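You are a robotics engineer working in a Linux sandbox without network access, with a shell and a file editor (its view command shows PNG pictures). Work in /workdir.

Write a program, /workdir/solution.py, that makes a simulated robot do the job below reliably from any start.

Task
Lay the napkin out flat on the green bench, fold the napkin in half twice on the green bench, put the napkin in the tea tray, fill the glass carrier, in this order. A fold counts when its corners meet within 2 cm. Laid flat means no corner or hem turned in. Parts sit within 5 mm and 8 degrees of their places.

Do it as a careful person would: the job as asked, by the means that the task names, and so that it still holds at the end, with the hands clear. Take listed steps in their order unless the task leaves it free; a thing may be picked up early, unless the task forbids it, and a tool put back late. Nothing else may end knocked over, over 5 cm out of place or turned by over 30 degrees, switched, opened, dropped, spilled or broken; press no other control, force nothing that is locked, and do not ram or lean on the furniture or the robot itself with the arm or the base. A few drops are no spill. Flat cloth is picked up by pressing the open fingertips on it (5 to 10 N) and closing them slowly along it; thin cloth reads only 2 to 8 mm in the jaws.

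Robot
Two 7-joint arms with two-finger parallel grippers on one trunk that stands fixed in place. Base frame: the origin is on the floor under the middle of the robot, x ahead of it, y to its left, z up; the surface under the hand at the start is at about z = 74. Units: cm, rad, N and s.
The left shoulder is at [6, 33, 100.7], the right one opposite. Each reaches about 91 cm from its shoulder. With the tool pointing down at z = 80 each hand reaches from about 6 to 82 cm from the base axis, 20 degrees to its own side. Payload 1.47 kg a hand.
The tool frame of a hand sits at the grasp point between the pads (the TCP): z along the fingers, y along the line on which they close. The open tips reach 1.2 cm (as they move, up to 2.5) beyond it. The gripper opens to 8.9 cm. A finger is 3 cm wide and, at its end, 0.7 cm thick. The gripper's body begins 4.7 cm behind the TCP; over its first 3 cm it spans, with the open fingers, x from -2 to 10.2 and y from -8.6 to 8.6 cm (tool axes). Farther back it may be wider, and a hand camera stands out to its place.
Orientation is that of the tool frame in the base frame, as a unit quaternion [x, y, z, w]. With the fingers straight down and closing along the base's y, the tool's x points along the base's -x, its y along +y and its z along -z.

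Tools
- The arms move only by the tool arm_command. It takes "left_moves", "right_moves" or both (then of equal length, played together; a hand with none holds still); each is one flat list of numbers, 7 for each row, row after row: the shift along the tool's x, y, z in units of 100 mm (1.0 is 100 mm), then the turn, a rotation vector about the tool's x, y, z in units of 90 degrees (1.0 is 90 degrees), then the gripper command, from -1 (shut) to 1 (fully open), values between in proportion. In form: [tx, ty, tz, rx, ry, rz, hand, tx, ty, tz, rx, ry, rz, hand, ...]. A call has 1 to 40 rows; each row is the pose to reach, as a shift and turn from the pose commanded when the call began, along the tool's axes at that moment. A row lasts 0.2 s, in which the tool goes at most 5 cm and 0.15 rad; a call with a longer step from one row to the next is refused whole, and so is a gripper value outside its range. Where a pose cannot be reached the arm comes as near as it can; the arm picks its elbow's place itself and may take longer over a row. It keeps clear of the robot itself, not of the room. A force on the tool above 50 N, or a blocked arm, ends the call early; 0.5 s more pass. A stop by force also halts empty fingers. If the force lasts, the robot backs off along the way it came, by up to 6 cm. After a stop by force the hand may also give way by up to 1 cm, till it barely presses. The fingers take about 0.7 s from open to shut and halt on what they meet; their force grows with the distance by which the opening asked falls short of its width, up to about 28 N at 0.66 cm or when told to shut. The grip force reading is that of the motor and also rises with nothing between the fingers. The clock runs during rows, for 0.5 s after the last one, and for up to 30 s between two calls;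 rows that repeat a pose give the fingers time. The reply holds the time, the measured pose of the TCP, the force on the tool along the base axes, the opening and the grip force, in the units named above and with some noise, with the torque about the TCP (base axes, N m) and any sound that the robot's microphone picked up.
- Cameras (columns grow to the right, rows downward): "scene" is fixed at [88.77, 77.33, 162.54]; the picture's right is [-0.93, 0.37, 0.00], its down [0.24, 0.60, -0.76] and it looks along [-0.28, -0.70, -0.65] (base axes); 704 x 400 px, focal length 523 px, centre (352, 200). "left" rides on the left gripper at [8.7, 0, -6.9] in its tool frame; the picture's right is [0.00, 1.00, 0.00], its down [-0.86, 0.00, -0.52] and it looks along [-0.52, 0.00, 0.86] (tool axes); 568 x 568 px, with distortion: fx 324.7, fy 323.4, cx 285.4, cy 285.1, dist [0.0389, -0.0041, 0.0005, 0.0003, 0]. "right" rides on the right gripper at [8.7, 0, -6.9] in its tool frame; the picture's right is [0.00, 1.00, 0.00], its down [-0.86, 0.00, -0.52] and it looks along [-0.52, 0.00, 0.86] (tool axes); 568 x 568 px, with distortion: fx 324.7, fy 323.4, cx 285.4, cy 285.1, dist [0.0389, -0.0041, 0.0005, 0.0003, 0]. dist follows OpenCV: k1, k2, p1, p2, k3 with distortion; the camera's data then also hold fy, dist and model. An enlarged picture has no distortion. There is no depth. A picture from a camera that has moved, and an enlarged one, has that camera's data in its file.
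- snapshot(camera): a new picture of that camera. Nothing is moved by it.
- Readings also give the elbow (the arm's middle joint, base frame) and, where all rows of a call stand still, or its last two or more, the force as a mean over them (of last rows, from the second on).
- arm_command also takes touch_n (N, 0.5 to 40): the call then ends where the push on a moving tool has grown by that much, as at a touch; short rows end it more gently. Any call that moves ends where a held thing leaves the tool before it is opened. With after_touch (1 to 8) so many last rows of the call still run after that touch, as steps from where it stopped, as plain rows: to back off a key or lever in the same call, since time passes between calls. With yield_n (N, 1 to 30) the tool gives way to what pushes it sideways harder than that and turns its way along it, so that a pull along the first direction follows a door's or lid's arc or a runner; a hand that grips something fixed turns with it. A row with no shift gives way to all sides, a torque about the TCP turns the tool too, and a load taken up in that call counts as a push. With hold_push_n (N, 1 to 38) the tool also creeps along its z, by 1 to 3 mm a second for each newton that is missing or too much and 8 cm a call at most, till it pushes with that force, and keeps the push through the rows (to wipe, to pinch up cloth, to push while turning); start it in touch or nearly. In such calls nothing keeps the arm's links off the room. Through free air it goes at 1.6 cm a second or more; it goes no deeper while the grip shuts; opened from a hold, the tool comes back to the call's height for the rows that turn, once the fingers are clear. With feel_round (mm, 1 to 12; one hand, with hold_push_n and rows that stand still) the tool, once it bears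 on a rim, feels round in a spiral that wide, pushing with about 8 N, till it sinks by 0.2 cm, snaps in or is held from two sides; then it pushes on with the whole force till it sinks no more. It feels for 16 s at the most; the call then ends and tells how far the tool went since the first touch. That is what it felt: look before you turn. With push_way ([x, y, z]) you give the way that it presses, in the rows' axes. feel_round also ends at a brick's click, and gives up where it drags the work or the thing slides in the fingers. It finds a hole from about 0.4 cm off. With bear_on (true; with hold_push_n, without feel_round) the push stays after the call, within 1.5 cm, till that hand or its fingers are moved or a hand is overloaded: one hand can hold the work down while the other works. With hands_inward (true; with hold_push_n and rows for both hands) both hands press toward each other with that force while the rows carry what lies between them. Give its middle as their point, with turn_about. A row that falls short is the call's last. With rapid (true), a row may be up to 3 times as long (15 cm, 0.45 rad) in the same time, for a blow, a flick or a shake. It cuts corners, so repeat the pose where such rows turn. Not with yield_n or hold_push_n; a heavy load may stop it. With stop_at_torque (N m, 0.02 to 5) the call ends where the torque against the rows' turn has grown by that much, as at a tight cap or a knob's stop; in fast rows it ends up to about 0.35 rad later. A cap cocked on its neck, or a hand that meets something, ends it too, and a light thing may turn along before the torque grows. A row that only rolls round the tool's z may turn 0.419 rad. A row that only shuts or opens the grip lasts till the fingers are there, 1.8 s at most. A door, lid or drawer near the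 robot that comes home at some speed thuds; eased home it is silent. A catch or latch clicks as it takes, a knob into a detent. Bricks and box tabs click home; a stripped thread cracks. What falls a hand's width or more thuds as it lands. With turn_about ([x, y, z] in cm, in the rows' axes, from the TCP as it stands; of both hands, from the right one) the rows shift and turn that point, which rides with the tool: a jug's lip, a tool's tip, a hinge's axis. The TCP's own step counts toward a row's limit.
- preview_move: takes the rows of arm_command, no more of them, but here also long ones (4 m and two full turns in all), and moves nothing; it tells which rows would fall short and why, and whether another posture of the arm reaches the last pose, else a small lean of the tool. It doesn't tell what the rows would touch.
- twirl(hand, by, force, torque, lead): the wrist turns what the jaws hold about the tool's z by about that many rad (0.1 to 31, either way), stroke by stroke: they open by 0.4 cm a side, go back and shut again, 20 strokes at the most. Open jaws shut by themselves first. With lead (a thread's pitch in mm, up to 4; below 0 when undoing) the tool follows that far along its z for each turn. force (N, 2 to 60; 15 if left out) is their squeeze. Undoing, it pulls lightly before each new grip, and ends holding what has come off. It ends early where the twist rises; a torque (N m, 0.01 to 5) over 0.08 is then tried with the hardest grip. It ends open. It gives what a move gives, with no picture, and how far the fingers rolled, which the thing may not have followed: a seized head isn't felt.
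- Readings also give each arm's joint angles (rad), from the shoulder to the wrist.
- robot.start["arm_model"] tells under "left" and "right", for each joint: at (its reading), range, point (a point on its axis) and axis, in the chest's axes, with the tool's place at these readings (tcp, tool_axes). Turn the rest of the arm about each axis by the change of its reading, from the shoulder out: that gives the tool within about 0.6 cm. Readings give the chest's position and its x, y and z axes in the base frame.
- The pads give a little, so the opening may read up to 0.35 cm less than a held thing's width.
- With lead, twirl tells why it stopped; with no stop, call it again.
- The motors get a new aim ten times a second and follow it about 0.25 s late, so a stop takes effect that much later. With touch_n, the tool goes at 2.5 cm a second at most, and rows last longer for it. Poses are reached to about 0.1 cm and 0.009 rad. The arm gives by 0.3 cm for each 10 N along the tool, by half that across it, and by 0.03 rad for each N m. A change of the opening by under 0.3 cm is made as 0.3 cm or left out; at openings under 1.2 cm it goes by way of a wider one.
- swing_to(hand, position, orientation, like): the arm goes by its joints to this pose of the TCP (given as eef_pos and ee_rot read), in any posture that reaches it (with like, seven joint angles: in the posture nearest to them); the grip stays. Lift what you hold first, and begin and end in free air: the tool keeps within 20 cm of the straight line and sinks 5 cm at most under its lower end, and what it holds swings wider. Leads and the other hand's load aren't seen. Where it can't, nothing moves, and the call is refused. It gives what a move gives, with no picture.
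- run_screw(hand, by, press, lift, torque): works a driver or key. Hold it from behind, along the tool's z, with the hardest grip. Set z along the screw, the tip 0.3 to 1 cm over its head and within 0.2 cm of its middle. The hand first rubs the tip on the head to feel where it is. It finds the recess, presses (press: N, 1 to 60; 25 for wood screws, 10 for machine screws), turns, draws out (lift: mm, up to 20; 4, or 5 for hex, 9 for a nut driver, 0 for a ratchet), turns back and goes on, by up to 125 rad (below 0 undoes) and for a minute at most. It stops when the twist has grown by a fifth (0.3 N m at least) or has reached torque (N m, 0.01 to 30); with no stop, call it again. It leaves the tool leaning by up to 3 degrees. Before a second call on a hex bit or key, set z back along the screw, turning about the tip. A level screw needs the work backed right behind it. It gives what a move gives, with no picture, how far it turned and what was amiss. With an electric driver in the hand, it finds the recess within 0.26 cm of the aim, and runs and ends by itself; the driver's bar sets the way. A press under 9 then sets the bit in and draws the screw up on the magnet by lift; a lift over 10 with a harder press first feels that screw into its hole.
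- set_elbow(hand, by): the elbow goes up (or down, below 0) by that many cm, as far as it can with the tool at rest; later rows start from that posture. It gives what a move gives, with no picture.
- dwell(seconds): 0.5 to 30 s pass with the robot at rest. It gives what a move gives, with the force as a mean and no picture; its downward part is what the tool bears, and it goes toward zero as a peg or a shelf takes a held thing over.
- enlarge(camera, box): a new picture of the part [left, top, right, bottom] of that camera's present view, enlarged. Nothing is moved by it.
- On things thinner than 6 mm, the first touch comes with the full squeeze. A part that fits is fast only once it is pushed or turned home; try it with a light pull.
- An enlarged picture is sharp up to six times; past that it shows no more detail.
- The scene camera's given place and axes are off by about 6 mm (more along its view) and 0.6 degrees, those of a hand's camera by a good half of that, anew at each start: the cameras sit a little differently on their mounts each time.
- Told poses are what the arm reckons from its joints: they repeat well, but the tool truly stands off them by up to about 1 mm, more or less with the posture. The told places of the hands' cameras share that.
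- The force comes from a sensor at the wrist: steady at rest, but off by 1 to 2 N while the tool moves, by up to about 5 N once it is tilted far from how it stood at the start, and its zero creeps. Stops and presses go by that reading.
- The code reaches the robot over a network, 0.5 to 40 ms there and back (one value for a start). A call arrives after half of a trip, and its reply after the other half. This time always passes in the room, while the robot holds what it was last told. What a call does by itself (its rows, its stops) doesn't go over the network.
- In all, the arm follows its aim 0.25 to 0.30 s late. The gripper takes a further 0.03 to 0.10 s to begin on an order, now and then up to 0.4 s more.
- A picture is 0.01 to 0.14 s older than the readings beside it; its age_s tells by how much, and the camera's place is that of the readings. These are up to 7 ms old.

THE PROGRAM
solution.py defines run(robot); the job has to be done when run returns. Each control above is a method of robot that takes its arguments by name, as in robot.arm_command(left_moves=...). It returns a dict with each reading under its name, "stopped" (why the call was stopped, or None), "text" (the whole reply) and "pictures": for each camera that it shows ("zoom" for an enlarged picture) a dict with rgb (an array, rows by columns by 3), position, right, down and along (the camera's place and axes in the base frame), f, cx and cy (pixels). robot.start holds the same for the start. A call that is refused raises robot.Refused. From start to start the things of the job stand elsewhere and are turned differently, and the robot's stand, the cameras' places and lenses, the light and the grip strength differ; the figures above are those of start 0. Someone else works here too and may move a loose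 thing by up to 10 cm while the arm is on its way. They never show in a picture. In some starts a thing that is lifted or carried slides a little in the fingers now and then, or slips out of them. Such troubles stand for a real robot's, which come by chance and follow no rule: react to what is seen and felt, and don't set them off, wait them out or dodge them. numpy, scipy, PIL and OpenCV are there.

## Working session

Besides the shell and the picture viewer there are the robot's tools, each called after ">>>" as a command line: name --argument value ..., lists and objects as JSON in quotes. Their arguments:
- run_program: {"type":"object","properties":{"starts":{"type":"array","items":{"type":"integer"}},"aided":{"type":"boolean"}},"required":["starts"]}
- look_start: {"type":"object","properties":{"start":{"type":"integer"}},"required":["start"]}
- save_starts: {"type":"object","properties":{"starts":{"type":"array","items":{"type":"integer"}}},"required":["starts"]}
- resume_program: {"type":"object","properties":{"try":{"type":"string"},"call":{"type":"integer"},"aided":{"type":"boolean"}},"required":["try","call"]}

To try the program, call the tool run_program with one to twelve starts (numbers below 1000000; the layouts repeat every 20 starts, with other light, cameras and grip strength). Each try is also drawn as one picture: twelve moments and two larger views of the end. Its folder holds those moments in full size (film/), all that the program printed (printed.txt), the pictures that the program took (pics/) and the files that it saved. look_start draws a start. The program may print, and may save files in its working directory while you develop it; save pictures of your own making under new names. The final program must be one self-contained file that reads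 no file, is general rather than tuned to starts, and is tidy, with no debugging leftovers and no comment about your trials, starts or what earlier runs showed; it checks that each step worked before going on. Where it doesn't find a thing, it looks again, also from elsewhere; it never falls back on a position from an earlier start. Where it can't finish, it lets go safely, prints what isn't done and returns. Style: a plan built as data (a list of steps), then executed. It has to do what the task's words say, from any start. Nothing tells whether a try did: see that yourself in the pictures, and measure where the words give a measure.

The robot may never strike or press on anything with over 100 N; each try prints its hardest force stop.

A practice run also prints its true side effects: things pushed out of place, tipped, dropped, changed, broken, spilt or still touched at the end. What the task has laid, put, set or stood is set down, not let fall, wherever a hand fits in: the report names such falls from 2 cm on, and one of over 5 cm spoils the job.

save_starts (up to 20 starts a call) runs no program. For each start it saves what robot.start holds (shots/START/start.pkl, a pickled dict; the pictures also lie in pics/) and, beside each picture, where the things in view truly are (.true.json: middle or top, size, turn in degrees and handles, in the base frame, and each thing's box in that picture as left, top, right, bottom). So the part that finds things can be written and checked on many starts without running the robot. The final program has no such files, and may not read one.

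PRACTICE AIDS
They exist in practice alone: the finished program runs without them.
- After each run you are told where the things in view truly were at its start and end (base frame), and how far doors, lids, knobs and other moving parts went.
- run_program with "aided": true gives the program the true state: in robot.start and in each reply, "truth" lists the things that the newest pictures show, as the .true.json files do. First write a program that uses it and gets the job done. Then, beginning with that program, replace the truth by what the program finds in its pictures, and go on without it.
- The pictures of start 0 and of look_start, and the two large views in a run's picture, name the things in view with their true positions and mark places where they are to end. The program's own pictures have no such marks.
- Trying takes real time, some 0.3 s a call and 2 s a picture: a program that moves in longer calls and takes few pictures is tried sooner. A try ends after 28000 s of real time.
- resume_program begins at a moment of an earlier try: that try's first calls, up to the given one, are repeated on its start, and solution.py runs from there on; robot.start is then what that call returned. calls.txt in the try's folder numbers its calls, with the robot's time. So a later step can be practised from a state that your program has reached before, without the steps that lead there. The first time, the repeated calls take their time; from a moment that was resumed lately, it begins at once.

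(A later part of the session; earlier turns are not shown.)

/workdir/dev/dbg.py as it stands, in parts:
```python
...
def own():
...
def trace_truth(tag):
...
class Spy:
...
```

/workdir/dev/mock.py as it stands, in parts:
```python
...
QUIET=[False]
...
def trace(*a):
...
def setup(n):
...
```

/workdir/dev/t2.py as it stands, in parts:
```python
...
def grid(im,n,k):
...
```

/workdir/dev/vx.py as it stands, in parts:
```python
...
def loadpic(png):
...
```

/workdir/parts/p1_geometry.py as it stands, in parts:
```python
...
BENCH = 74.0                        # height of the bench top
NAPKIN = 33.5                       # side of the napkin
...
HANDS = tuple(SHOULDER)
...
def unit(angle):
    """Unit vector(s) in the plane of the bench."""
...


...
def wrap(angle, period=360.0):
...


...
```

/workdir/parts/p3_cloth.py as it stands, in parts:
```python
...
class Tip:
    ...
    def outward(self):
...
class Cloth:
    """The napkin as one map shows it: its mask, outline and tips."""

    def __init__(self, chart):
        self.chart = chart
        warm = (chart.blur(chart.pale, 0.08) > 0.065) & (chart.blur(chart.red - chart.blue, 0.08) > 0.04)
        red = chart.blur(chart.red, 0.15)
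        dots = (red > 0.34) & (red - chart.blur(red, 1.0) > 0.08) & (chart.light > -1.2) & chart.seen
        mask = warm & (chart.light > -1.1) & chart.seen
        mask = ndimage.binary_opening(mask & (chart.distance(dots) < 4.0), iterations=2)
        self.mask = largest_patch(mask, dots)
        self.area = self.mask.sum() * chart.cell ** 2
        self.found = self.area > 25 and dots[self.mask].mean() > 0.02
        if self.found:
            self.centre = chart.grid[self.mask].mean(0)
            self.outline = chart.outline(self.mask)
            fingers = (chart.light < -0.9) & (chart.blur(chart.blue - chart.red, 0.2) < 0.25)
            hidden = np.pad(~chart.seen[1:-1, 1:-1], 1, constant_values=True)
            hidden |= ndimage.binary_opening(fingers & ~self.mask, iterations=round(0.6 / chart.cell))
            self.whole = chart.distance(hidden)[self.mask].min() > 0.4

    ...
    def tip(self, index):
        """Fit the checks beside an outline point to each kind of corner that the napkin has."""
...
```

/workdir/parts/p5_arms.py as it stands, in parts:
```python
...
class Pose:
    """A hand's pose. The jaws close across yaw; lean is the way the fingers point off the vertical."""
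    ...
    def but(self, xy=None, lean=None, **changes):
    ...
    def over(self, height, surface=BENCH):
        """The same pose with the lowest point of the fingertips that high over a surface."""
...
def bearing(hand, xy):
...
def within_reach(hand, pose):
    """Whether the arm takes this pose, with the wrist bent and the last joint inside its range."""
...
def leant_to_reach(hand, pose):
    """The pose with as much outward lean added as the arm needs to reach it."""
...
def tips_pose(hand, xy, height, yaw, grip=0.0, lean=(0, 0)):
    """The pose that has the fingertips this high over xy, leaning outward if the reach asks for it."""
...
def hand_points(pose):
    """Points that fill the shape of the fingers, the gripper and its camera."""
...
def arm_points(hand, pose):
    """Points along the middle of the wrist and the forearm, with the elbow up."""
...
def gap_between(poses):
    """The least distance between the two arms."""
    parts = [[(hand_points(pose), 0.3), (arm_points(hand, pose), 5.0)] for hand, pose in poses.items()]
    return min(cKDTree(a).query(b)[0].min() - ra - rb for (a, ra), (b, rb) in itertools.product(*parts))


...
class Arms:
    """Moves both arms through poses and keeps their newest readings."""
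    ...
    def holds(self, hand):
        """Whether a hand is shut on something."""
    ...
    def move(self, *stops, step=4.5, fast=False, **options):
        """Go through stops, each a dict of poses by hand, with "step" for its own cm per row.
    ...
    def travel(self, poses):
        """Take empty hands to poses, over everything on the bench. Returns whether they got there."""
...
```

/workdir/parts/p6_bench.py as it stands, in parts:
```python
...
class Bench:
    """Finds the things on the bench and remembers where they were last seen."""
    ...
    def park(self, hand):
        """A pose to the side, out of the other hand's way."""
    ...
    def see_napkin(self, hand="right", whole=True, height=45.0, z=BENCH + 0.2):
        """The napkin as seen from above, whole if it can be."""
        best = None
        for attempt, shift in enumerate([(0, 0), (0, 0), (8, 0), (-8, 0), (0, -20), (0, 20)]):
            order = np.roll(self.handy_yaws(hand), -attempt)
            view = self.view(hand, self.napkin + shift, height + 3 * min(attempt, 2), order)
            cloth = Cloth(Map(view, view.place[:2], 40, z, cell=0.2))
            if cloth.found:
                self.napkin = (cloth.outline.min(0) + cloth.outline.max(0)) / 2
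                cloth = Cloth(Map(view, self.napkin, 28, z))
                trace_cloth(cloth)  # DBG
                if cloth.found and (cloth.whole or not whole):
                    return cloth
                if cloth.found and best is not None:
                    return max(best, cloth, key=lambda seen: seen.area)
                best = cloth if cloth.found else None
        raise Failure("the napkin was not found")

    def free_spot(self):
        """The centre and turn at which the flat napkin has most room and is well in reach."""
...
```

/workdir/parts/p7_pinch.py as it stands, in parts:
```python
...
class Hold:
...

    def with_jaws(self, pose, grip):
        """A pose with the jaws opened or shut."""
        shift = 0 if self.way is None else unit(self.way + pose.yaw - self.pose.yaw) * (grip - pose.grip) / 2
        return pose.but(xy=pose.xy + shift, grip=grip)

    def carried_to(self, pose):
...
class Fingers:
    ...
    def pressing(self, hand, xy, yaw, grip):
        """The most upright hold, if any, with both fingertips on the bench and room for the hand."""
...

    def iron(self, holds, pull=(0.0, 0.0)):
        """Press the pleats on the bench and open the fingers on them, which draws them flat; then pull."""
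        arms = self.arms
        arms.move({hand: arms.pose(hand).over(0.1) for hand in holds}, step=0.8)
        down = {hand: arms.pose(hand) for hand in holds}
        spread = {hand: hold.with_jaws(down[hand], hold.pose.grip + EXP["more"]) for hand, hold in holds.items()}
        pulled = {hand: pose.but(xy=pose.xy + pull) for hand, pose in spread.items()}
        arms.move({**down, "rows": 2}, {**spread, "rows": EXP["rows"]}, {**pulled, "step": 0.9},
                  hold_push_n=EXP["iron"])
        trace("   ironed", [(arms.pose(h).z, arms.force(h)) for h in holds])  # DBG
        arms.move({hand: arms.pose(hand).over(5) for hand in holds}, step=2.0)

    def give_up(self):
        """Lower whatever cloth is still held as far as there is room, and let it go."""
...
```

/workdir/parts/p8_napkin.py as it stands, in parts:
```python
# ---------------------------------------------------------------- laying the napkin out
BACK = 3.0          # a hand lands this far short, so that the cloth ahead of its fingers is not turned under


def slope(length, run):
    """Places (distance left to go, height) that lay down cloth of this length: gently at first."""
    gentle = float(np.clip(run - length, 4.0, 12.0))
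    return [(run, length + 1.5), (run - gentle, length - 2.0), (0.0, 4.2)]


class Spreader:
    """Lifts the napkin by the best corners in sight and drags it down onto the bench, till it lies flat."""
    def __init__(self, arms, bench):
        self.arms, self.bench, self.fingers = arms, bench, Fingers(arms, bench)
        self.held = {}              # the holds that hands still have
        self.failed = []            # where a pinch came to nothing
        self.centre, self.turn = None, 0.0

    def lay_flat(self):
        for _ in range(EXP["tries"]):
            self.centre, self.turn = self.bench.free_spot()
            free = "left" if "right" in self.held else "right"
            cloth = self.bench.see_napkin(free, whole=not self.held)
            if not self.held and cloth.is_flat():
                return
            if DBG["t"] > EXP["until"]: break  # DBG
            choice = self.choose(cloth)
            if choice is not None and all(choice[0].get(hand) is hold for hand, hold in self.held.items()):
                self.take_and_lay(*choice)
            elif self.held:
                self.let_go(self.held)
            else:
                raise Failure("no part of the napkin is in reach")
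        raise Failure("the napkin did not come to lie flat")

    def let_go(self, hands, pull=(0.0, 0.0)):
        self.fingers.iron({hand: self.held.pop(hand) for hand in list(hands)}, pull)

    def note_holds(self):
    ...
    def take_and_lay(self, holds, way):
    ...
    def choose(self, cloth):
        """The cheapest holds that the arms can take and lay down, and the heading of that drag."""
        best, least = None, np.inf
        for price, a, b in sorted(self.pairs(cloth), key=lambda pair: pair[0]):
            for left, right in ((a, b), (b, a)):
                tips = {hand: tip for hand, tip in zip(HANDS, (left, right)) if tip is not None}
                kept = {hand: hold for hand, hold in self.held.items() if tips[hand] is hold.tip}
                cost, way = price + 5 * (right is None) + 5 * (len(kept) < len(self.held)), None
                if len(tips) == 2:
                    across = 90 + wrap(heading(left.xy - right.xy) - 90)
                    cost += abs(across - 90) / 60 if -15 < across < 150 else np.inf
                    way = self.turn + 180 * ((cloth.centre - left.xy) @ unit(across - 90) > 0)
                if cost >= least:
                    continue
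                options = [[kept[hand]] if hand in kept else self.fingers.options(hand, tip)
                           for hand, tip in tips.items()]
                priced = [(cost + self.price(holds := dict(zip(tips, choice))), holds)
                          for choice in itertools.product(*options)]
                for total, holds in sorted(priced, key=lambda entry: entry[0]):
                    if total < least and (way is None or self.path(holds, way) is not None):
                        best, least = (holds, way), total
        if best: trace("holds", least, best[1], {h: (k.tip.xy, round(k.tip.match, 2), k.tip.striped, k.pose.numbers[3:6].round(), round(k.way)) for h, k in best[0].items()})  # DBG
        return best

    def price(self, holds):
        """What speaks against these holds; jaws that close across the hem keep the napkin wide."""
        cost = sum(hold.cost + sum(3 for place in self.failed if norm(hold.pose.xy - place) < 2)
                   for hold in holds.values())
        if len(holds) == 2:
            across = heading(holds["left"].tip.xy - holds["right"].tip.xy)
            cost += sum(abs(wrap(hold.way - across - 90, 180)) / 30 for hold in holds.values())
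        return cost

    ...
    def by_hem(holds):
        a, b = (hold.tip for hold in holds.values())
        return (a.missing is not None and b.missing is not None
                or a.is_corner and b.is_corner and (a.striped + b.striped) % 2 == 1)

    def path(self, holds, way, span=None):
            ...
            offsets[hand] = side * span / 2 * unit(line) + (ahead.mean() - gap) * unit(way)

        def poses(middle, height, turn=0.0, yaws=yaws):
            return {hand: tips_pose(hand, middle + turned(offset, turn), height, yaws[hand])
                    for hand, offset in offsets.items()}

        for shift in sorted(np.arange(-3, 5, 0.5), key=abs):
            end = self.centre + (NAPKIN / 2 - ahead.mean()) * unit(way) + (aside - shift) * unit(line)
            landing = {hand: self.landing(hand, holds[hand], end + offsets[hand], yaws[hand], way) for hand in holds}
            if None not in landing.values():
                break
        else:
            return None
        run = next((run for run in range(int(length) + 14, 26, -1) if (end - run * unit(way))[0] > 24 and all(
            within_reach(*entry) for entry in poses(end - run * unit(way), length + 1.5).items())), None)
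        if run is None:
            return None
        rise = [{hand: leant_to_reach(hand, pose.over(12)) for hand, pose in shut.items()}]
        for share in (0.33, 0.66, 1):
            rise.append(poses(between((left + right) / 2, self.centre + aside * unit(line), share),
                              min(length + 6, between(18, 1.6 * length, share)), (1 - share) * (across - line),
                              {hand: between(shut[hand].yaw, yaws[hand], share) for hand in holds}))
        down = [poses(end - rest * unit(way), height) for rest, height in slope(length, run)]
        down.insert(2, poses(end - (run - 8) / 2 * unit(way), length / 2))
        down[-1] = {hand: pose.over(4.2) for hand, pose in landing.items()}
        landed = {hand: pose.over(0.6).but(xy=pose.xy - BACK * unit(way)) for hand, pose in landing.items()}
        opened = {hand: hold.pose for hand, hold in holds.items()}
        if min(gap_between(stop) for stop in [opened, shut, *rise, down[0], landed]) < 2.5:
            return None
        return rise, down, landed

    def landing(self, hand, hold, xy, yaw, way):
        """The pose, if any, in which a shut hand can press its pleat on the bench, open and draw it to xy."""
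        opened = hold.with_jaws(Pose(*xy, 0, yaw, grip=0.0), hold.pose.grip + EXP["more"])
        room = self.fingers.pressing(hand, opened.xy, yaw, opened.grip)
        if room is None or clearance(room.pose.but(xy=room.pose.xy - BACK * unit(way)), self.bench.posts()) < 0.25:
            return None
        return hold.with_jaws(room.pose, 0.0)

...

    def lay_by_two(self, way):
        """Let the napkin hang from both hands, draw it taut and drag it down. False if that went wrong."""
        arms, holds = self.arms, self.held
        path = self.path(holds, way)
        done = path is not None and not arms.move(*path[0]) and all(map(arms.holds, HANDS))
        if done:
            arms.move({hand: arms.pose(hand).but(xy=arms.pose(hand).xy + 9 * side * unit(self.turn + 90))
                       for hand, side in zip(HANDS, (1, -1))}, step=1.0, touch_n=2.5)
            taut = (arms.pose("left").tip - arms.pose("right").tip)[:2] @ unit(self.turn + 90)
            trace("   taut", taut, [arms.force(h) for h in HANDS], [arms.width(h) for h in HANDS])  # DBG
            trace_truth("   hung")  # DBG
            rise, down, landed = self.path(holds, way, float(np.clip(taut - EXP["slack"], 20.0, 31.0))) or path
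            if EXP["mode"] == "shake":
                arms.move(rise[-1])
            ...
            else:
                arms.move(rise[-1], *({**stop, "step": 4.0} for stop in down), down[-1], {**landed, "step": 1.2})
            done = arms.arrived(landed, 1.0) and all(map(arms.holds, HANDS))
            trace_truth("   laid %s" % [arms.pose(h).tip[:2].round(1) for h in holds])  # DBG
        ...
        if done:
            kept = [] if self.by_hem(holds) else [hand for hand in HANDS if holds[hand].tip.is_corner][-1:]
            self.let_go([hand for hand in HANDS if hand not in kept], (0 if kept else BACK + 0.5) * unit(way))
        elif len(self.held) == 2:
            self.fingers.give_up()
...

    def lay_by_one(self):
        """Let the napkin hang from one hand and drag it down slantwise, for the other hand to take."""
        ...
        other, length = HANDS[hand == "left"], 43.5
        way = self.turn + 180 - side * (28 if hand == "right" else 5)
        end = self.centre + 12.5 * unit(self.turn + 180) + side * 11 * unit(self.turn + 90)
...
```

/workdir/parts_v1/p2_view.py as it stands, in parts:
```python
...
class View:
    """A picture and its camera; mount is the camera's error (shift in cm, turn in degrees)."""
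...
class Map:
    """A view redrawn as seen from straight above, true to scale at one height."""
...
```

View /workdir/viz/a.jpg

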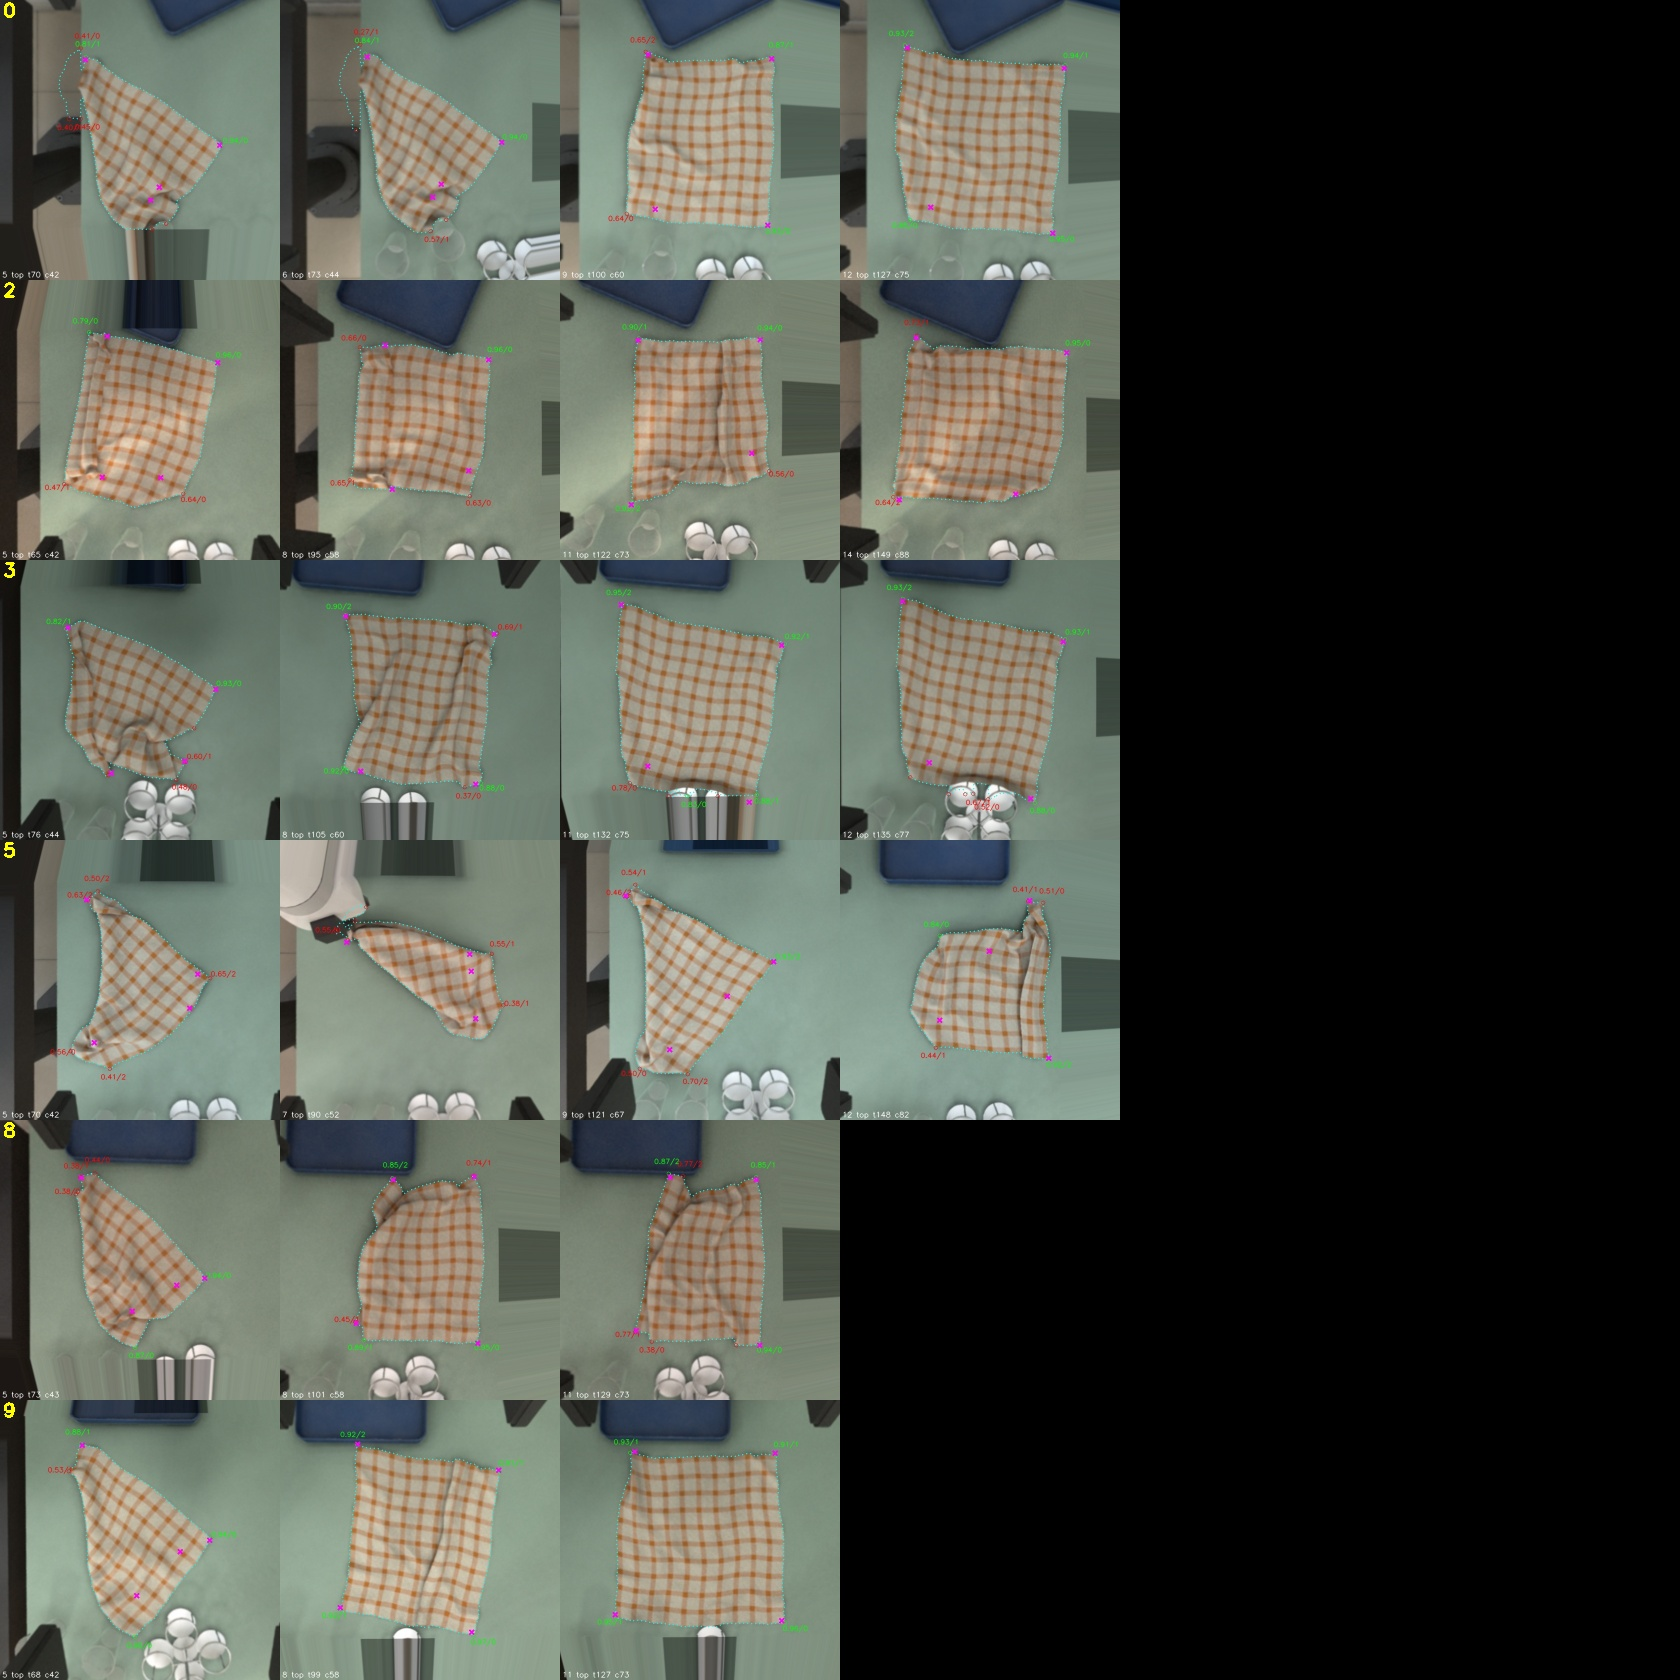

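```bash
cd /workdir && cp -r parts parts_v3 && python3 - <<'E'
import re
p='parts/p8_napkin.py'; s=open(p).read()
s=s.replace('''BACK = 3.0          # a hand lands this far short, so that the cloth ahead of its fingers is not turned under


def slope(length, run):
    """Places (distance left to go, height) that lay down cloth of this length: gently at first."""
    gentle = float(np.clip(run - length, 4.0, 12.0))
    return [(run, length + 1.5), (run - gentle, length - 2.0), (0.0, 4.2)]
''','''BACK = 0.7          # a hand lands this far inward, so that the cloth outside its fingers is not turned under


def fling(poses_at, length, run):
    """Stops that swing hanging cloth outward and draw it back down onto the bench, slowly at the end."""
    return [{**poses_at(rest, height), "step": step} for rest, height, step in
            ((run, length + 1.5, 11.0), (run / 2 + 2, length / 2 + 3, 11.0), (6.0, 6.0, 11.0), (0.0, 4.0, 2.5))]
''')
s=s.replace('''        self.centre, self.turn = None, 0.0
''','''        self.centre, self.turn = None, 0.0
        self.flings = 0             # how often the napkin was laid down since it was last let go
''')
s=s.replace('''            choice = self.choose(cloth)
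            if choice is not None and all(''','''            choice = self.choose(cloth)
            if self.held and self.flings < EXP["flings"] and (choice is None or not self.by_hem(choice[0])):
                self.lay_by_one()
            elif choice is not None and self.flings < 6 and all(''')
s=s.replace('''    def let_go(self, hands, pull=(0.0, 0.0)):
        self.fingers.iron({hand: self.held.pop(hand) for hand in list(hands)}, pull)
''','''    def let_go(self, hands, pull=0.0):
        self.fingers.iron({hand: self.held.pop(hand) for hand in list(hands)}, pull)
        self.flings *= bool(self.held)
''')
s=s.replace("price + 5 * (right is None) +","price + 5 * (len(tips) == 1 and EXP['keeper'] not in tips) +")
s=s.replace('''jaws that close across the hem keep the napkin wide''','''jaws that close across the hem would crease all of it''')
s=s.replace("abs(wrap(hold.way - across - 90, 180)) / 30","abs(wrap(hold.way - across, 180)) / 30")
s=s.replace('''        a, b = (hold.tip for hold in holds.values())
        return (a.missing''','''        if len(holds) < 2:
            return False
        a, b = (hold.tip for hold in holds.values())
        return (a.missing''')
s=s.replace("landing = {hand: self.landing(hand, holds[hand], end + offsets[hand], yaws[hand], way) for hand in holds}","landing = {hand: self.landing(hand, holds[hand], end + offsets[hand], yaws[hand]) for hand in holds}")
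s=s.replace('''        down = [poses(end - rest * unit(way), height) for rest, height in slope(length, run)]
        down.insert(2, poses(end - (run - 8) / 2 * unit(way), length / 2))
        down[-1] = {hand: pose.over(4.2) for hand, pose in landing.items()}
        landed = {hand: pose.over(0.6).but(xy=pose.xy - BACK * unit(way)) for hand, pose in landing.items()}
        opened = {hand: hold.pose for hand, hold in holds.items()}
        if min(gap_between(stop) for stop in [opened, shut, *rise, down[0], landed]) < 2.5:
''','''        down = fling(lambda rest, height: poses(end - rest * unit(way), height), length, run)
        down[-1].update({hand: pose.over(4.0) for hand, pose in landing.items()})
        landed = {hand: pose.over(0.6).but(xy=pose.xy - BACK * holds[hand].outward(pose))
                  for hand, pose in landing.items()}
        opened = {hand: hold.pose for hand, hold in holds.items()}
        if min(gap_between(stop) for stop in [opened, shut, *rise, down[0], landed]) < 2.5:
''')
a=s.index('    def landing('); b=s.index('    def lay_by_two')
s=s[:a]+'''    def landing(self, hand, hold, xy, yaw):
        """The pose, if any, in which a shut hand can press its pleat on the bench at xy and open."""
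        opened = hold.with_jaws(Pose(*xy, 0, yaw, grip=0.0), hold.pose.grip + EXP["more"])
        room = self.fingers.pressing(hand, opened.xy, yaw, opened.grip)
        return room and hold.with_jaws(room.pose, 0.0)

'''+s[b:]
a=s.index('            if EXP["mode"] == "shake":'); b=s.index('            done = arms.arrived')
s=s[:a]+'''            arms.move(rise[-1], *down, {**landed, "step": 1.2}, fast=True)
'''+s[b:]
s=s.replace('''            kept = [] if self.by_hem(holds) else [hand for hand in HANDS if holds[hand].tip.is_corner][-1:]
            self.let_go([hand for hand in HANDS if hand not in kept], (0 if kept else BACK + 0.5) * unit(way))
''','''            kept = [] if self.by_hem(holds) else [hand for hand in HANDS if holds[hand].tip.is_corner][:1]
            self.flings += 2
            self.let_go([hand for hand in HANDS if hand not in kept], 0 if kept else BACK + 0.8)
''')
a=s.index('        way = self.turn + 180 - side'); 
s=s[:a]+'''        way = self.turn + 180 - side * (28 if hand == "right" else 12)
        end = self.centre + 13.5 * unit(self.turn + 180) + side * (11 if hand == "right" else 6) * unit(self.turn + 90)
        yaw = hold.pose.yaw + wrap(way - hold.tip.outward + EXP["twists"][self.flings % 4])
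        yaw = np.clip(yaw, *(bearing(hand, end) + np.array([50, 310])))
        self.flings += 1
        run = next((run for run in range(54, 30, -1)
                    if within_reach(hand, tips_pose(hand, end - run * unit(way), length + 1.5, yaw))), 30)
        arms.travel({other: self.bench.park(other)})
        start = arms.pose(hand)
        stopped = arms.move({hand: leant_to_reach(hand, start.but(z=start.z + 12))},
                            {hand: tips_pose(hand, self.centre, length + 4, yaw)}, step=7.0, fast=True)
        down = fling(lambda rest, height: {hand: tips_pose(hand, end - rest * unit(way), height, yaw)}, length, run)
        stopped = stopped or arms.move(*down, fast=True)
        trace_truth("   kite %s run %d" % (self.flings, run))  # DBG
        self.note_holds()
        if stopped:
            self.fingers.give_up()
            self.held = {}


'''
open(p,'w').write(s)
p='parts/p7_pinch.py'; s=open(p).read()
s=s.replace('''    def with_jaws(self, pose, grip):
        """A pose with the jaws opened or shut."""
        shift = 0 if self.way is None else unit(self.way + pose.yaw - self.pose.yaw) * (grip - pose.grip) / 2
        return pose.but(xy=pose.xy + shift, grip=grip)
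''','''    def outward(self, pose):
        """The way in which the moving finger opens when the hand is at a pose."""
        return np.zeros(2) if self.way is None else unit(self.way + pose.yaw - self.pose.yaw)

    def with_jaws(self, pose, grip):
        """A pose with the jaws opened or shut."""
        return pose.but(xy=pose.xy + self.outward(pose) * (grip - pose.grip) / 2, grip=grip)
''')
s=s.replace("def iron(self, holds, pull=(0.0, 0.0)):","def iron(self, holds, pull=0.0):")
s=s.replace("pose.but(xy=pose.xy + pull) for","pose.but(xy=pose.xy + pull * holds[hand].outward(pose)) for")
open(p,'w').write(s)
p='parts/p5_arms.py'; s=open(p).read()
s=s.replace("parts = [[(hand_points(pose), 0.3), (arm_points(hand, pose), 5.0)] for hand, pose in poses.items()]","parts = [[(hand_points(poses[hand]), 0.3), (arm_points(hand, poses[hand]), 5.0)] for hand in HANDS]")
open(p,'w').write(s)
p='parts/p3_cloth.py'; s=open(p).read()
s=s.replace("def __init__(self, chart):","def __init__(self, chart, front=0.0):")
s=s.replace("mask = warm & (chart.light > -1.1) & chart.seen","mask = warm & (chart.light > -1.1) & chart.seen & (chart.grid[..., 0] > front)")
open(p,'w').write(s)
p='parts/p6_bench.py'; s=open(p).read()
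s=s.replace("cloth = Cloth(Map(view, self.napkin, 28, z))","cloth = Cloth(Map(view, self.napkin, 28, z), self.front + 1.5)")
open(p,'w').write(s)
E
python3 - <<'E'
# cache the survey per start for experiments
import re,json
out={}
for s in range(12):
    l=[l for l in open(f'/workdir/runs/020_start{s}/log.txt') if ' stock ' in l][-1]
    nums=[float(x) for x in re.findall(r'-?\d+\.?\d*(?:e-?\d+)?',l.split('stock')[1])]
    out[s]=nums; print(s,len(nums),nums[12:])
open('/workdir/dev/stock.py','w').write('STOCK='+json.dumps(out)+'''
def cached_survey(bench,v):
    n=np.array(STOCK[str(v)]); bench.arms.mounts={'left':n[:6],'right':n[6:12]}
    bench.tray,bench.carrier,bench.glasses,bench.front=n[13:16],n[16:19],list(n[19:-1].reshape(-1,2)),n[-1]
    bench.napkin=own()[:,:2].mean(0)+(3,1)
''')
E
cat > dev/x1.py <<'E'
import os
EXP=dict(rows=4,more=0.6,iron=4,slack=0.8,tries=14,until=100,keeper='right',flings=4,twists=[0,70,-70,140])
def run(robot):
    v=int(os.getcwd().split('start')[-1]); robot=Spy(robot)
    EXP.update([dict(),dict(keeper='left',flings=1)][v%2])
    trace(EXP)
    arms=Arms(robot); bench=Bench(arms); nap=Spreader(arms,bench)
    try:
        cached_survey(bench,v)
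        nap.lay_flat(); trace('FLAT')
    except Failure as e: trace('FAIL',e)
E
python3 dev/build.py dev dev/stock.py dev/x1.py; cat dev/t3.py dev/mock.py
```

```text
0 28 [0.03, 53.13, -53.65, -26.92, 59.87, 10.23, -3.51, 46.34, 1.32, 38.1, 14.97, 46.3, 10.11, 37.13, 4.17, 29.1]
1 28 [0.01, 53.29, -45.69, 5.15, 61.24, 14.49, 2.24, 46.0, 8.94, 37.96, 19.64, 48.33, 19.37, 36.87, 6.44, 29.63]
2 28 [0.02, 45.52, -46.57, 22.55, 56.74, 14.52, 4.78, 43.36, 7.16, 33.94, 17.1, 43.73, 18.67, 32.22, 6.22, 22.88]
3 28 [0.04, 42.59, -53.94, 5.01, 51.84, 7.28, 5.08, 28.52, 3.21, 27.85, 12.59, 39.34, 14.57, 36.74, 4.63, 18.94]
4 28 [0.01, 48.62, -57.82, -6.44, 56.35, 4.55, -33.92, 30.44, -2.59, 40.11, 0.42, 42.26, 9.82, 33.43, 9.25, 24.18]
5 28 [0.02, 47.19, -49.95, 0.52, 54.39, 12.63, -2.86, 34.77, 9.87, 42.73, 9.97, 34.72, 17.79, 42.18, 19.04, 24.74]
6 28 [0.03, 49.94, -63.33, 21.99, 60.61, -3.25, 10.75, 36.92, 1.48, 38.76, -6.9, 47.57, -5.1, 47.55, 4.24, 29.39]
7 28 [0.02, 42.02, -59.69, -15.83, 49.63, 2.25, -8.52, 36.27, -7.2, 27.38, 3.41, 35.94, 3.1, 28.02, -7.39, 19.36]
8 28 [0.04, 40.55, -49.59, 1.69, 51.6, 6.31, -18.02, 26.77, 14.06, 36.35, 1.59, 38.04, 12.98, 26.87, 2.38, 19.54]
9 28 [0.03, 42.26, -54.13, 0.78, 51.36, 2.49, 35.5, 36.66, 0.14, 29.31, 10.07, 37.54, 7.56, 25.86, -1.58, 19.11]
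10 28 [0.02, 50.83, -46.62, 13.24, 57.3, 11.7, 27.39, 32.24, 8.58, 41.72, 7.48, 31.89, 17.71, 43.24, 19.69, 23.65]
11 28 [0.02, 52.75, -48.99, 17.5, 61.03, 7.82, -4.08, 36.53, 4.3, 39.31, 13.3, 48.99, 11.97, 48.05, 4.01, 29.98]
1290 lines
exec(open('/workdir/dev/mock.py').read())
k=0
for run,n in (('019',4),('019',6),('019',7),('019',11),('019',9)):
  for f in sorted(glob.glob(f'/workdir/runs/{run}_start{n}/pics/*right.png'))[4:]:
    p=loadpic(f)
    if p['position'][2]<115: continue
    r,arms,b=setup(n); r.pic=p; s=Spreader(arms,b); s.centre,s.turn=b.free_spot(); k+=1; EXP['mode']=['slow','shake','fling'][k%3]
    c=Cloth(Map(View(p),s.centre,28,BENCH+.2)); t=_time.time()
    if not c.found: continue
    print('==',run,n,f[-14:],s.centre,s.turn,'area %.2f'%(c.area/NAPKIN**2)); ch=s.choose(c); t1=_time.time()-t
    QUIET[0]=True
    if ch: s.take_and_lay(*ch)
    QUIET[0]=False; print('   %.1f s  %.1f s sim %.0f'%(t1,_time.time()-t,r.t),list(s.held))
    if s.held: s.choose(c)
exec(open('/workdir/solution.py').read())
import pickle,sys,json,glob,copy
sys.path.insert(0,'/workdir/dev'); from vx import loadpic
os.chdir('/workdir/viz')
QUIET=[False]
_tr=trace
def trace(*a):
    if not QUIET[0]: print(*a)
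def save(im,tag): pass
def trace_move(arms,goal):
    for h,p in goal.items():
        if not within_reach(h,p): print('      (out of model reach)',h,p.numbers)
    g=gap_between({h:arms.pose(h) for h in HANDS})
    if g<2: print('      (gap)',g,[arms.pose(h).numbers for h in HANDS])
class Mock:
    class Refused(Exception): pass
    def __init__(s,n=4):
        s.start=pickle.load(open(f'/workdir/shots/{n}/start.pkl','rb')); s.r={k:v for k,v in s.start.items() if k!='pictures'}; s.r['text']=''; s.r['stopped']=None; s.pic=None; s.t=0; s.thick=0.2
    def set(s,h,place,axes):
        s.r=copy.deepcopy(s.r); s.r[h+'_eef_pos']=list(place); s.r[h+'_ee_rot']=list(Rotation.from_matrix(axes).as_quat())
        lean=axes[:2,2]/np.sinc(np.arccos(np.clip(-axes[2,2],-1,1))/np.pi)*180/np.pi
        yaw=-heading((Pose(0,0,0,0,*lean).axes.T@axes)[:2,0]); sg=1 if h=='left' else -1
        s.r[h+'_joint angles']=[0,0,0,2,0,1,sg*np.radians(wrap(yaw-bearing(h,np.array(place[:2]))-180))]
    def arm_command(s,**kw):
        for h in HANDS:
            if h+'_moves' in kw:
                rows=np.reshape(kw[h+'_moves'],(-1,7)); row=rows[3 if 'touch_n' in kw and len(rows)>3 else -1]; ax=Rotation.from_quat(s.r[h+'_ee_rot']).as_matrix()
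                d=np.diff(np.vstack([np.zeros(7),rows]),axis=0); lim=3 if kw.get('rapid') else 1
                if norm(d[:,:3]).max()>0.5*lim or norm(d[:,3:6]).max()*np.pi/2>0.15*lim: print('      (too long a row)',norm(d[:,:3]).max(),norm(d[:,3:6]).max()*np.pi/2)
                s.set(h,np.array(s.r[h+'_eef_pos'])+10*ax@row[:3],ax@Rotation.from_rotvec(row[3:6]*np.pi/2).as_matrix())
                s.r[h+'_gripper_width']=max((row[6]+1)/2*OPEN,s.thick); n=len(rows)
        s.t+=0.2*n+0.5; s.r['time_s']=s.t
        return s.r
    def swing_to(s,hand,position,orientation,like): s.set(hand,position,Rotation.from_quat(orientation).as_matrix()); return s.r
    def dwell(s,seconds): return s.r
    def snapshot(s,camera): return {'pictures':{camera:s.pic}}
def setup(n):
    r=Mock(n); arms=Arms(r); b=Bench(arms); T=json.load(open(glob.glob(f'/workdir/shots/{n}/pics/*scene.true.json')[0]))['things']
    for t in T:
        if t['name']=='tea tray' and 'centre' in t: b.tray=np.array([*t['centre'][:2],wrap(t['yaw'],90)])
        if t['name']=='glass carrier': b.carrier=np.array([*t['centre'][:2],wrap(t['yaw'],90)])
        if t['name']=='chai glass': b.glasses.append(np.array(t['centre'][:2]))
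        if t['name']=='napkin': b.napkin=np.array(t['centre'][:2]); b.front=b.napkin[0]-21.7
    return r,arms,b
```

```bash
cd /workdir && cat > dev/t3.py <<'E'
exec(open('/workdir/dev/mock.py').read())
k=0
for run,n in (('020',5),('020',6),('020',7),('020',11),('020',2)):
  for f in sorted(glob.glob(f'/workdir/runs/{run}_start{n}/pics/*right.png'))[3:]:
    p=loadpic(f)
    if p['position'][2]<115: continue
    r,arms,b=setup(n); r.pic=p; s=Spreader(arms,b); s.centre,s.turn=b.free_spot(); k+=1; EXP['keeper']=HANDS[0]
    c=Cloth(Map(View(p),s.centre,28,BENCH+.2)); t=_time.time()
    if not c.found: continue
    print('==',run,n,f[-14:],s.centre,s.turn,'area %.2f'%(c.area/NAPKIN**2)); ch=s.choose(c); t1=_time.time()-t
    QUIET[0]=True
    if ch: s.take_and_lay(*ch)
    QUIET[0]=False; print('   %.1f s  %.1f s sim %.0f'%(t1,_time.time()-t,r.t),list(s.held))
    if s.held: s.choose(c); s.lay_by_one()
E
python3 dev/t3.py 2>&1 | cut -c1-250
```

```text
Traceback (most recent call last):
  File "/workdir/dev/t3.py", line 7, in <module>
    r,arms,b=setup(n); r.pic=p; s=Spreader(arms,b); s.centre,s.turn=b.free_spot(); k+=1; EXP['keeper']=HANDS[0]
                                                                    ~~~~~~~~~~~^^
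  File "<string>", line 857, in free_spot
  File "<string>", line 747, in posts
TypeError: 'NoneType' object is not subscriptable
```

```bash
cd /workdir && sed -i "s/(('020',5),('020',6)/(('020',9),('020',6)/" dev/t3.py && python3 dev/t3.py 2>&1 | cut -c1-250
```

```text
== 020 9 /016_right.png [ 48.75 -24.15] 0.0 area 0.18
holds 31.661875568365186 None {'left': (array([ 32.26, -31.1 ]), np.float64(0.88), 1, array([-22.,   0.,  -0.]), 248)}
   0.1 s  0.2 s sim 11 ['left']
== 020 9 /020_right.png [ 48.75 -24.15] 0.0 area 0.18
holds 30.951567765770413 None {'left': (array([ 32.42, -31.1 ]), np.float64(0.92), 1, array([-27.,   0.,  -0.]), 243)}
   0.1 s  0.2 s sim 11 ['left']
== 020 9 /090_right.png [ 48.75 -24.15] 0.0 area 0.95
holds 6.1815588518704185 0.0 {'left': (array([66.16, -6.99]), np.float64(0.47), 0, array([ 6., 14.,  2.]), 96), 'right': (array([ 67.47, -39.47]), np.float64(0.94), 1, array([176.,  -0.,   0.]), 266)}
      (out of model reach) left [ 63.77 -11.13  77.25   3.9    6.98   0.48   0.  ]
      (out of model reach) left [ 63.77 -11.13  76.75   3.9    6.98   0.48   0.  ]
   0.7 s  0.9 s sim 20 []
== 020 9 /109_right.png [ 48.75 -24.15] 0.0 area 0.82
holds 1.5961417811605507 0.0 {'left': (array([62.49, -5.15]), np.float64(0.91), 0, array([-4.,  0., -0.]), 86), 'right': (array([ 59.88, -38.61]), np.float64(0.95), 1, array([172.,  -0.,   0.]), 262)}
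   0.2 s  0.4 s sim 20 []
== 020 6 /016_right.png [ 50.05 -29.55] 0.0 area 0.18
holds 32.39610515439217 None {'left': (array([ 41.86, -35.67]), np.float64(0.93), 1, array([-26.,  25., -12.]), 244)}
   0.0 s  0.2 s sim 11 ['left']
== 020 6 /019_right.png [ 50.05 -29.55] 0.0 area 0.18
holds 32.25800035407476 None {'left': (array([ 41.92, -35.79]), np.float64(0.94), 1, array([-28.,  25., -13.]), 242)}
   0.0 s  0.2 s sim 11 ['left']
== 020 6 /088_right.png [ 50.05 -29.55] 0.0 area 0.43
holds 23.205175012710317 0.0 {'left': (array([ 35.2 , -11.46]), np.float64(0.33), 1, array([64.,  0.,  0.]), 154), 'right': (array([ 55.19, -35.59]), np.float64(0.93), 2, array([210.,  -0.,  -0.]), 300)}
      (out of model reach) left [ 58.69 -19.83  77.16  24.58  38.19  17.47   0.  ]
      (out of model reach) left [ 58.69 -19.83  76.66  24.58  38.19  17.47   0.  ]
   2.7 s  3.4 s sim 20 ['right']
holds 24.208742336536265 0.0 {'left': (array([ 42.58, -15.88]), 0.0, 0, array([43.,  0.,  0.]), 133), 'right': (array([ 61.4 , -43.35]), np.float64(0.93), 2, array([180.,  -0.,  -0.]), 270)}
      (gap) 1.0717095406417165 [array([ 57.63, -17.51,  94.  ,  24.58,  38.19,  17.47,   5.1 ]), array([ 59.8 , -37.85,  77.15, 180.  ,  -0.  ,  -0.  ,   0.  ])]
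== 020 7 /015_right.png [ 48.75 -27.7 ] 0.0 area 0.18
holds 31.952048133455033 None {'left': (array([ 32.81, -34.8 ]), np.float64(0.91), 1, array([-26.,  13.,  -6.]), 244)}
   0.1 s  0.2 s sim 11 ['left']
== 020 7 /020_right.png [ 48.75 -27.7 ] 0.0 area 0.18
holds 31.690059440419894 None {'left': (array([ 32.73, -34.8 ]), np.float64(0.92), 1, array([ 65.,  -9., -19.]), 155)}
   0.1 s  0.2 s sim 11 ['left']
== 020 7 /082_right.png [ 48.75 -27.7 ] 0.0 area 0.69
holds 10.654234130194327 0.0 {'left': (array([ 63.81, -13.56]), np.float64(0.86), 1, array([ 93.,   1., -21.]), 3), 'right': (array([ 67.58, -39.76]), np.float64(0.92), 0, array([183.,  -0.,  -0.]), 273)}
   0.2 s  0.5 s sim 20 []
== 020 7 /104_right.png [ 48.75 -27.7 ] 0.0 area 0.75
holds 15.306796451173568 0.0 {'left': (array([ 62.91, -15.54]), np.float64(0.48), 1, array([ 5., 35.,  3.]), 95), 'right': (array([ 67.25, -39.73]), np.float64(0.9), 0, array([118.,  -0.,   0.]), 28)}
   0.4 s  0.6 s sim 19 []
== 020 11 /016_right.png [ 50.05 -16.95] 0.0 area 0.17
holds 31.29576640121152 None {'left': (array([ 42.57, -25.32]), np.float64(0.91), 1, array([-26.,   0.,  -0.]), 244)}
   0.1 s  0.2 s sim 12 ['left']
== 020 11 /019_right.png [ 50.05 -16.95] 0.0 area 0.18
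holds 31.02981243251585 None {'left': (array([ 42.68, -25.23]), np.float64(0.92), 1, array([-27.,   0.,  -0.]), 243)}
   0.1 s  0.2 s sim 12 ['left']
== 020 11 /050_right.png [ 50.05 -16.95] 0.0 area 0.91
holds 9.144204760982035 180.0 {'left': (array([32.47, -0.54]), np.float64(0.75), 2, array([95., -0.,  0.]), 185), 'right': (array([ 33.94, -33.03]), np.float64(0.82), 1, array([179.,  -0.,   0.]), 269)}
   0.6 s  1.0 s sim 20 []
== 020 11 /069_right.png [ 50.05 -16.95] 0.0 area 0.75
holds 9.70318207578027 180.0 {'left': (array([32.86, -0.08]), np.float64(0.86), 2, array([100.,  -1.,   7.]), 190), 'right': (array([ 35.77, -33.18]), np.float64(0.95), 0, array([174.,  -0.,   0.]), 264)}
   0.8 s  1.1 s sim 19 []
== 020 11 /088_right.png [ 50.05 -16.95] 0.0 area 0.65
holds 7.196020396110879 0.0 {'left': (array([53.88,  0.62]), np.float64(0.9), 1, array([98., -1.,  7.]), 8), 'right': (array([ 55.4 , -32.74]), np.float64(0.92), 0, array([172.,  -0.,   0.]), 262)}
   0.4 s  0.8 s sim 19 []
== 020 11 /107_right.png [ 50.05 -16.95] 0.0 area 0.68
holds 20.420652685147356 180.0 {'left': (array([39.21, -2.14]), np.float64(0.75), 2, array([13., -7., -2.]), 103), 'right': (array([ 46.03, -34.96]), np.float64(0.92), 0, array([194.,  -0.,  -0.]), 284)}
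   0.5 s  1.3 s sim 19 ['right']
holds 19.268741927043603 180.0 {'left': (array([39.21, -2.14]), np.float64(0.75), 2, array([13., -7., -2.]), 103), 'right': (array([ 38.7 , -34.02]), np.float64(0.92), 0, array([180.,  -0.,   0.]), 270)}
== 020 2 /016_right.png [ 48.75 -13.35] 6.0 area 0.17
holds 30.448193703416884 None {'left': (array([ 37.74, -20.52]), np.float64(0.93), 1, array([66.,  0.,  0.]), 156)}
   0.1 s  0.2 s sim 12 ['left']
holds 27.455357918500752 186.0 {'left': (array([29.93, -5.61]), np.float64(0.93), 1, array([40.,  0., -0.]), 130), 'right': (array([ 54.28, -20.16]), 0.0, 0, array([331.,   0.,  -0.]), 241)}
== 020 2 /020_right.png [ 48.75 -13.35] 6.0 area 0.18
holds 30.538508044246875 None {'left': (array([ 37.84, -20.63]), np.float64(0.94), 1, array([65.,  0.,  0.]), 155)}
   0.1 s  0.2 s sim 12 ['left']
holds 27.2376389179496 186.0 {'left': (array([29.94, -5.6 ]), np.float64(0.94), 1, array([40., -0.,  0.]), 130), 'right': (array([ 54.39, -20.27]), 0.0, 0, array([333.,   0.,  -0.]), 243)}
== 020 2 /053_right.png [ 48.75 -13.35] 6.0 area 0.37
holds 24.079893383678183 6.0 {'left': (array([63.83,  3.4 ]), np.float64(0.91), 0, array([-4.,  0., -0.]), 86), 'right': (array([ 67.33, -25.69]), np.float64(0.56), 1, array([257.,  -0.,  -0.]), 347)}
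   0.5 s  0.9 s sim 18 ['left']
holds 20.575814430025506 6.0 {'left': (array([58.21,  5.14]), np.float64(0.91), 0, array([ 6., -7., -1.]), 96), 'right': (array([ 67.33, -25.69]), np.float64(0.56), 1, array([189.,  -0.,  -0.]), 279)}
== 020 2 /072_right.png [ 48.75 -13.35] 6.0 area 0.27
holds 45.61182297271717 None {'left': (array([51.69,  4.46]), 0.0, 0, array([42.,  0.,  0.]), 132)}
   0.5 s  0.6 s sim 12 ['left']
holds 36.53339134812319 186.0 {'left': (array([54.42,  1.44]), np.float64(0.49), 1, array([138.,  -0.,   0.]), 48), 'right': (array([ 30.88, -13.06]), 0.0, 0, array([194.,  -0.,  -0.]), 464)}
== 020 2 /089_right.png [ 48.75 -13.35] 6.0 area 0.26
holds 45.46232066972632 None {'left': (array([51.28,  5.35]), 0.0, 0, array([56.,  0.,  0.]), 146)}
   0.4 s  0.6 s sim 12 ['left']
holds 28.33103716734799 186.0 {'left': (array([28.98, -8.42]), 0.0, 0, array([102.,   0.,   0.]), 192), 'right': (array([ 56.31, -27.63]), np.float64(0.78), 2, array([208.,  -0.,  -0.]), 298)}
== 020 2 /106_right.png [ 48.75 -13.35] 6.0 area 0.25
holds 45.753472994788716 None {'left': (array([51.15,  3.04]), 0.0, 0, array([111.,  -0.,   0.]), 21)}
   0.4 s  0.5 s sim 12 ['left']
holds 27.847812969322238 186.0 {'left': (array([31.79, -3.86]), 0.0, 0, array([194.,  -0.,   0.]), 104), 'right': (array([ 59.45, -29.34]), np.float64(0.52), 2, array([240.,  -0.,  -0.]), 330)}
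== 020 2 /123_right.png [ 48.75 -13.35] 6.0 area 0.26
holds 45.87456184029789 None {'left': (array([51.93,  5.66]), 0.0, 0, array([42.,  0.,  0.]), 132)}
   0.6 s  0.7 s sim 12 ['left']
holds 37.317549739697405 186.0 {'left': (array([56.47, -1.9 ]), 0.0, 0, array([199.,  -0.,  -0.]), 109), 'right': (array([ 29.86, -11.86]), 0.0, 0, array([139.,  -0.,   0.]), 229)}
```

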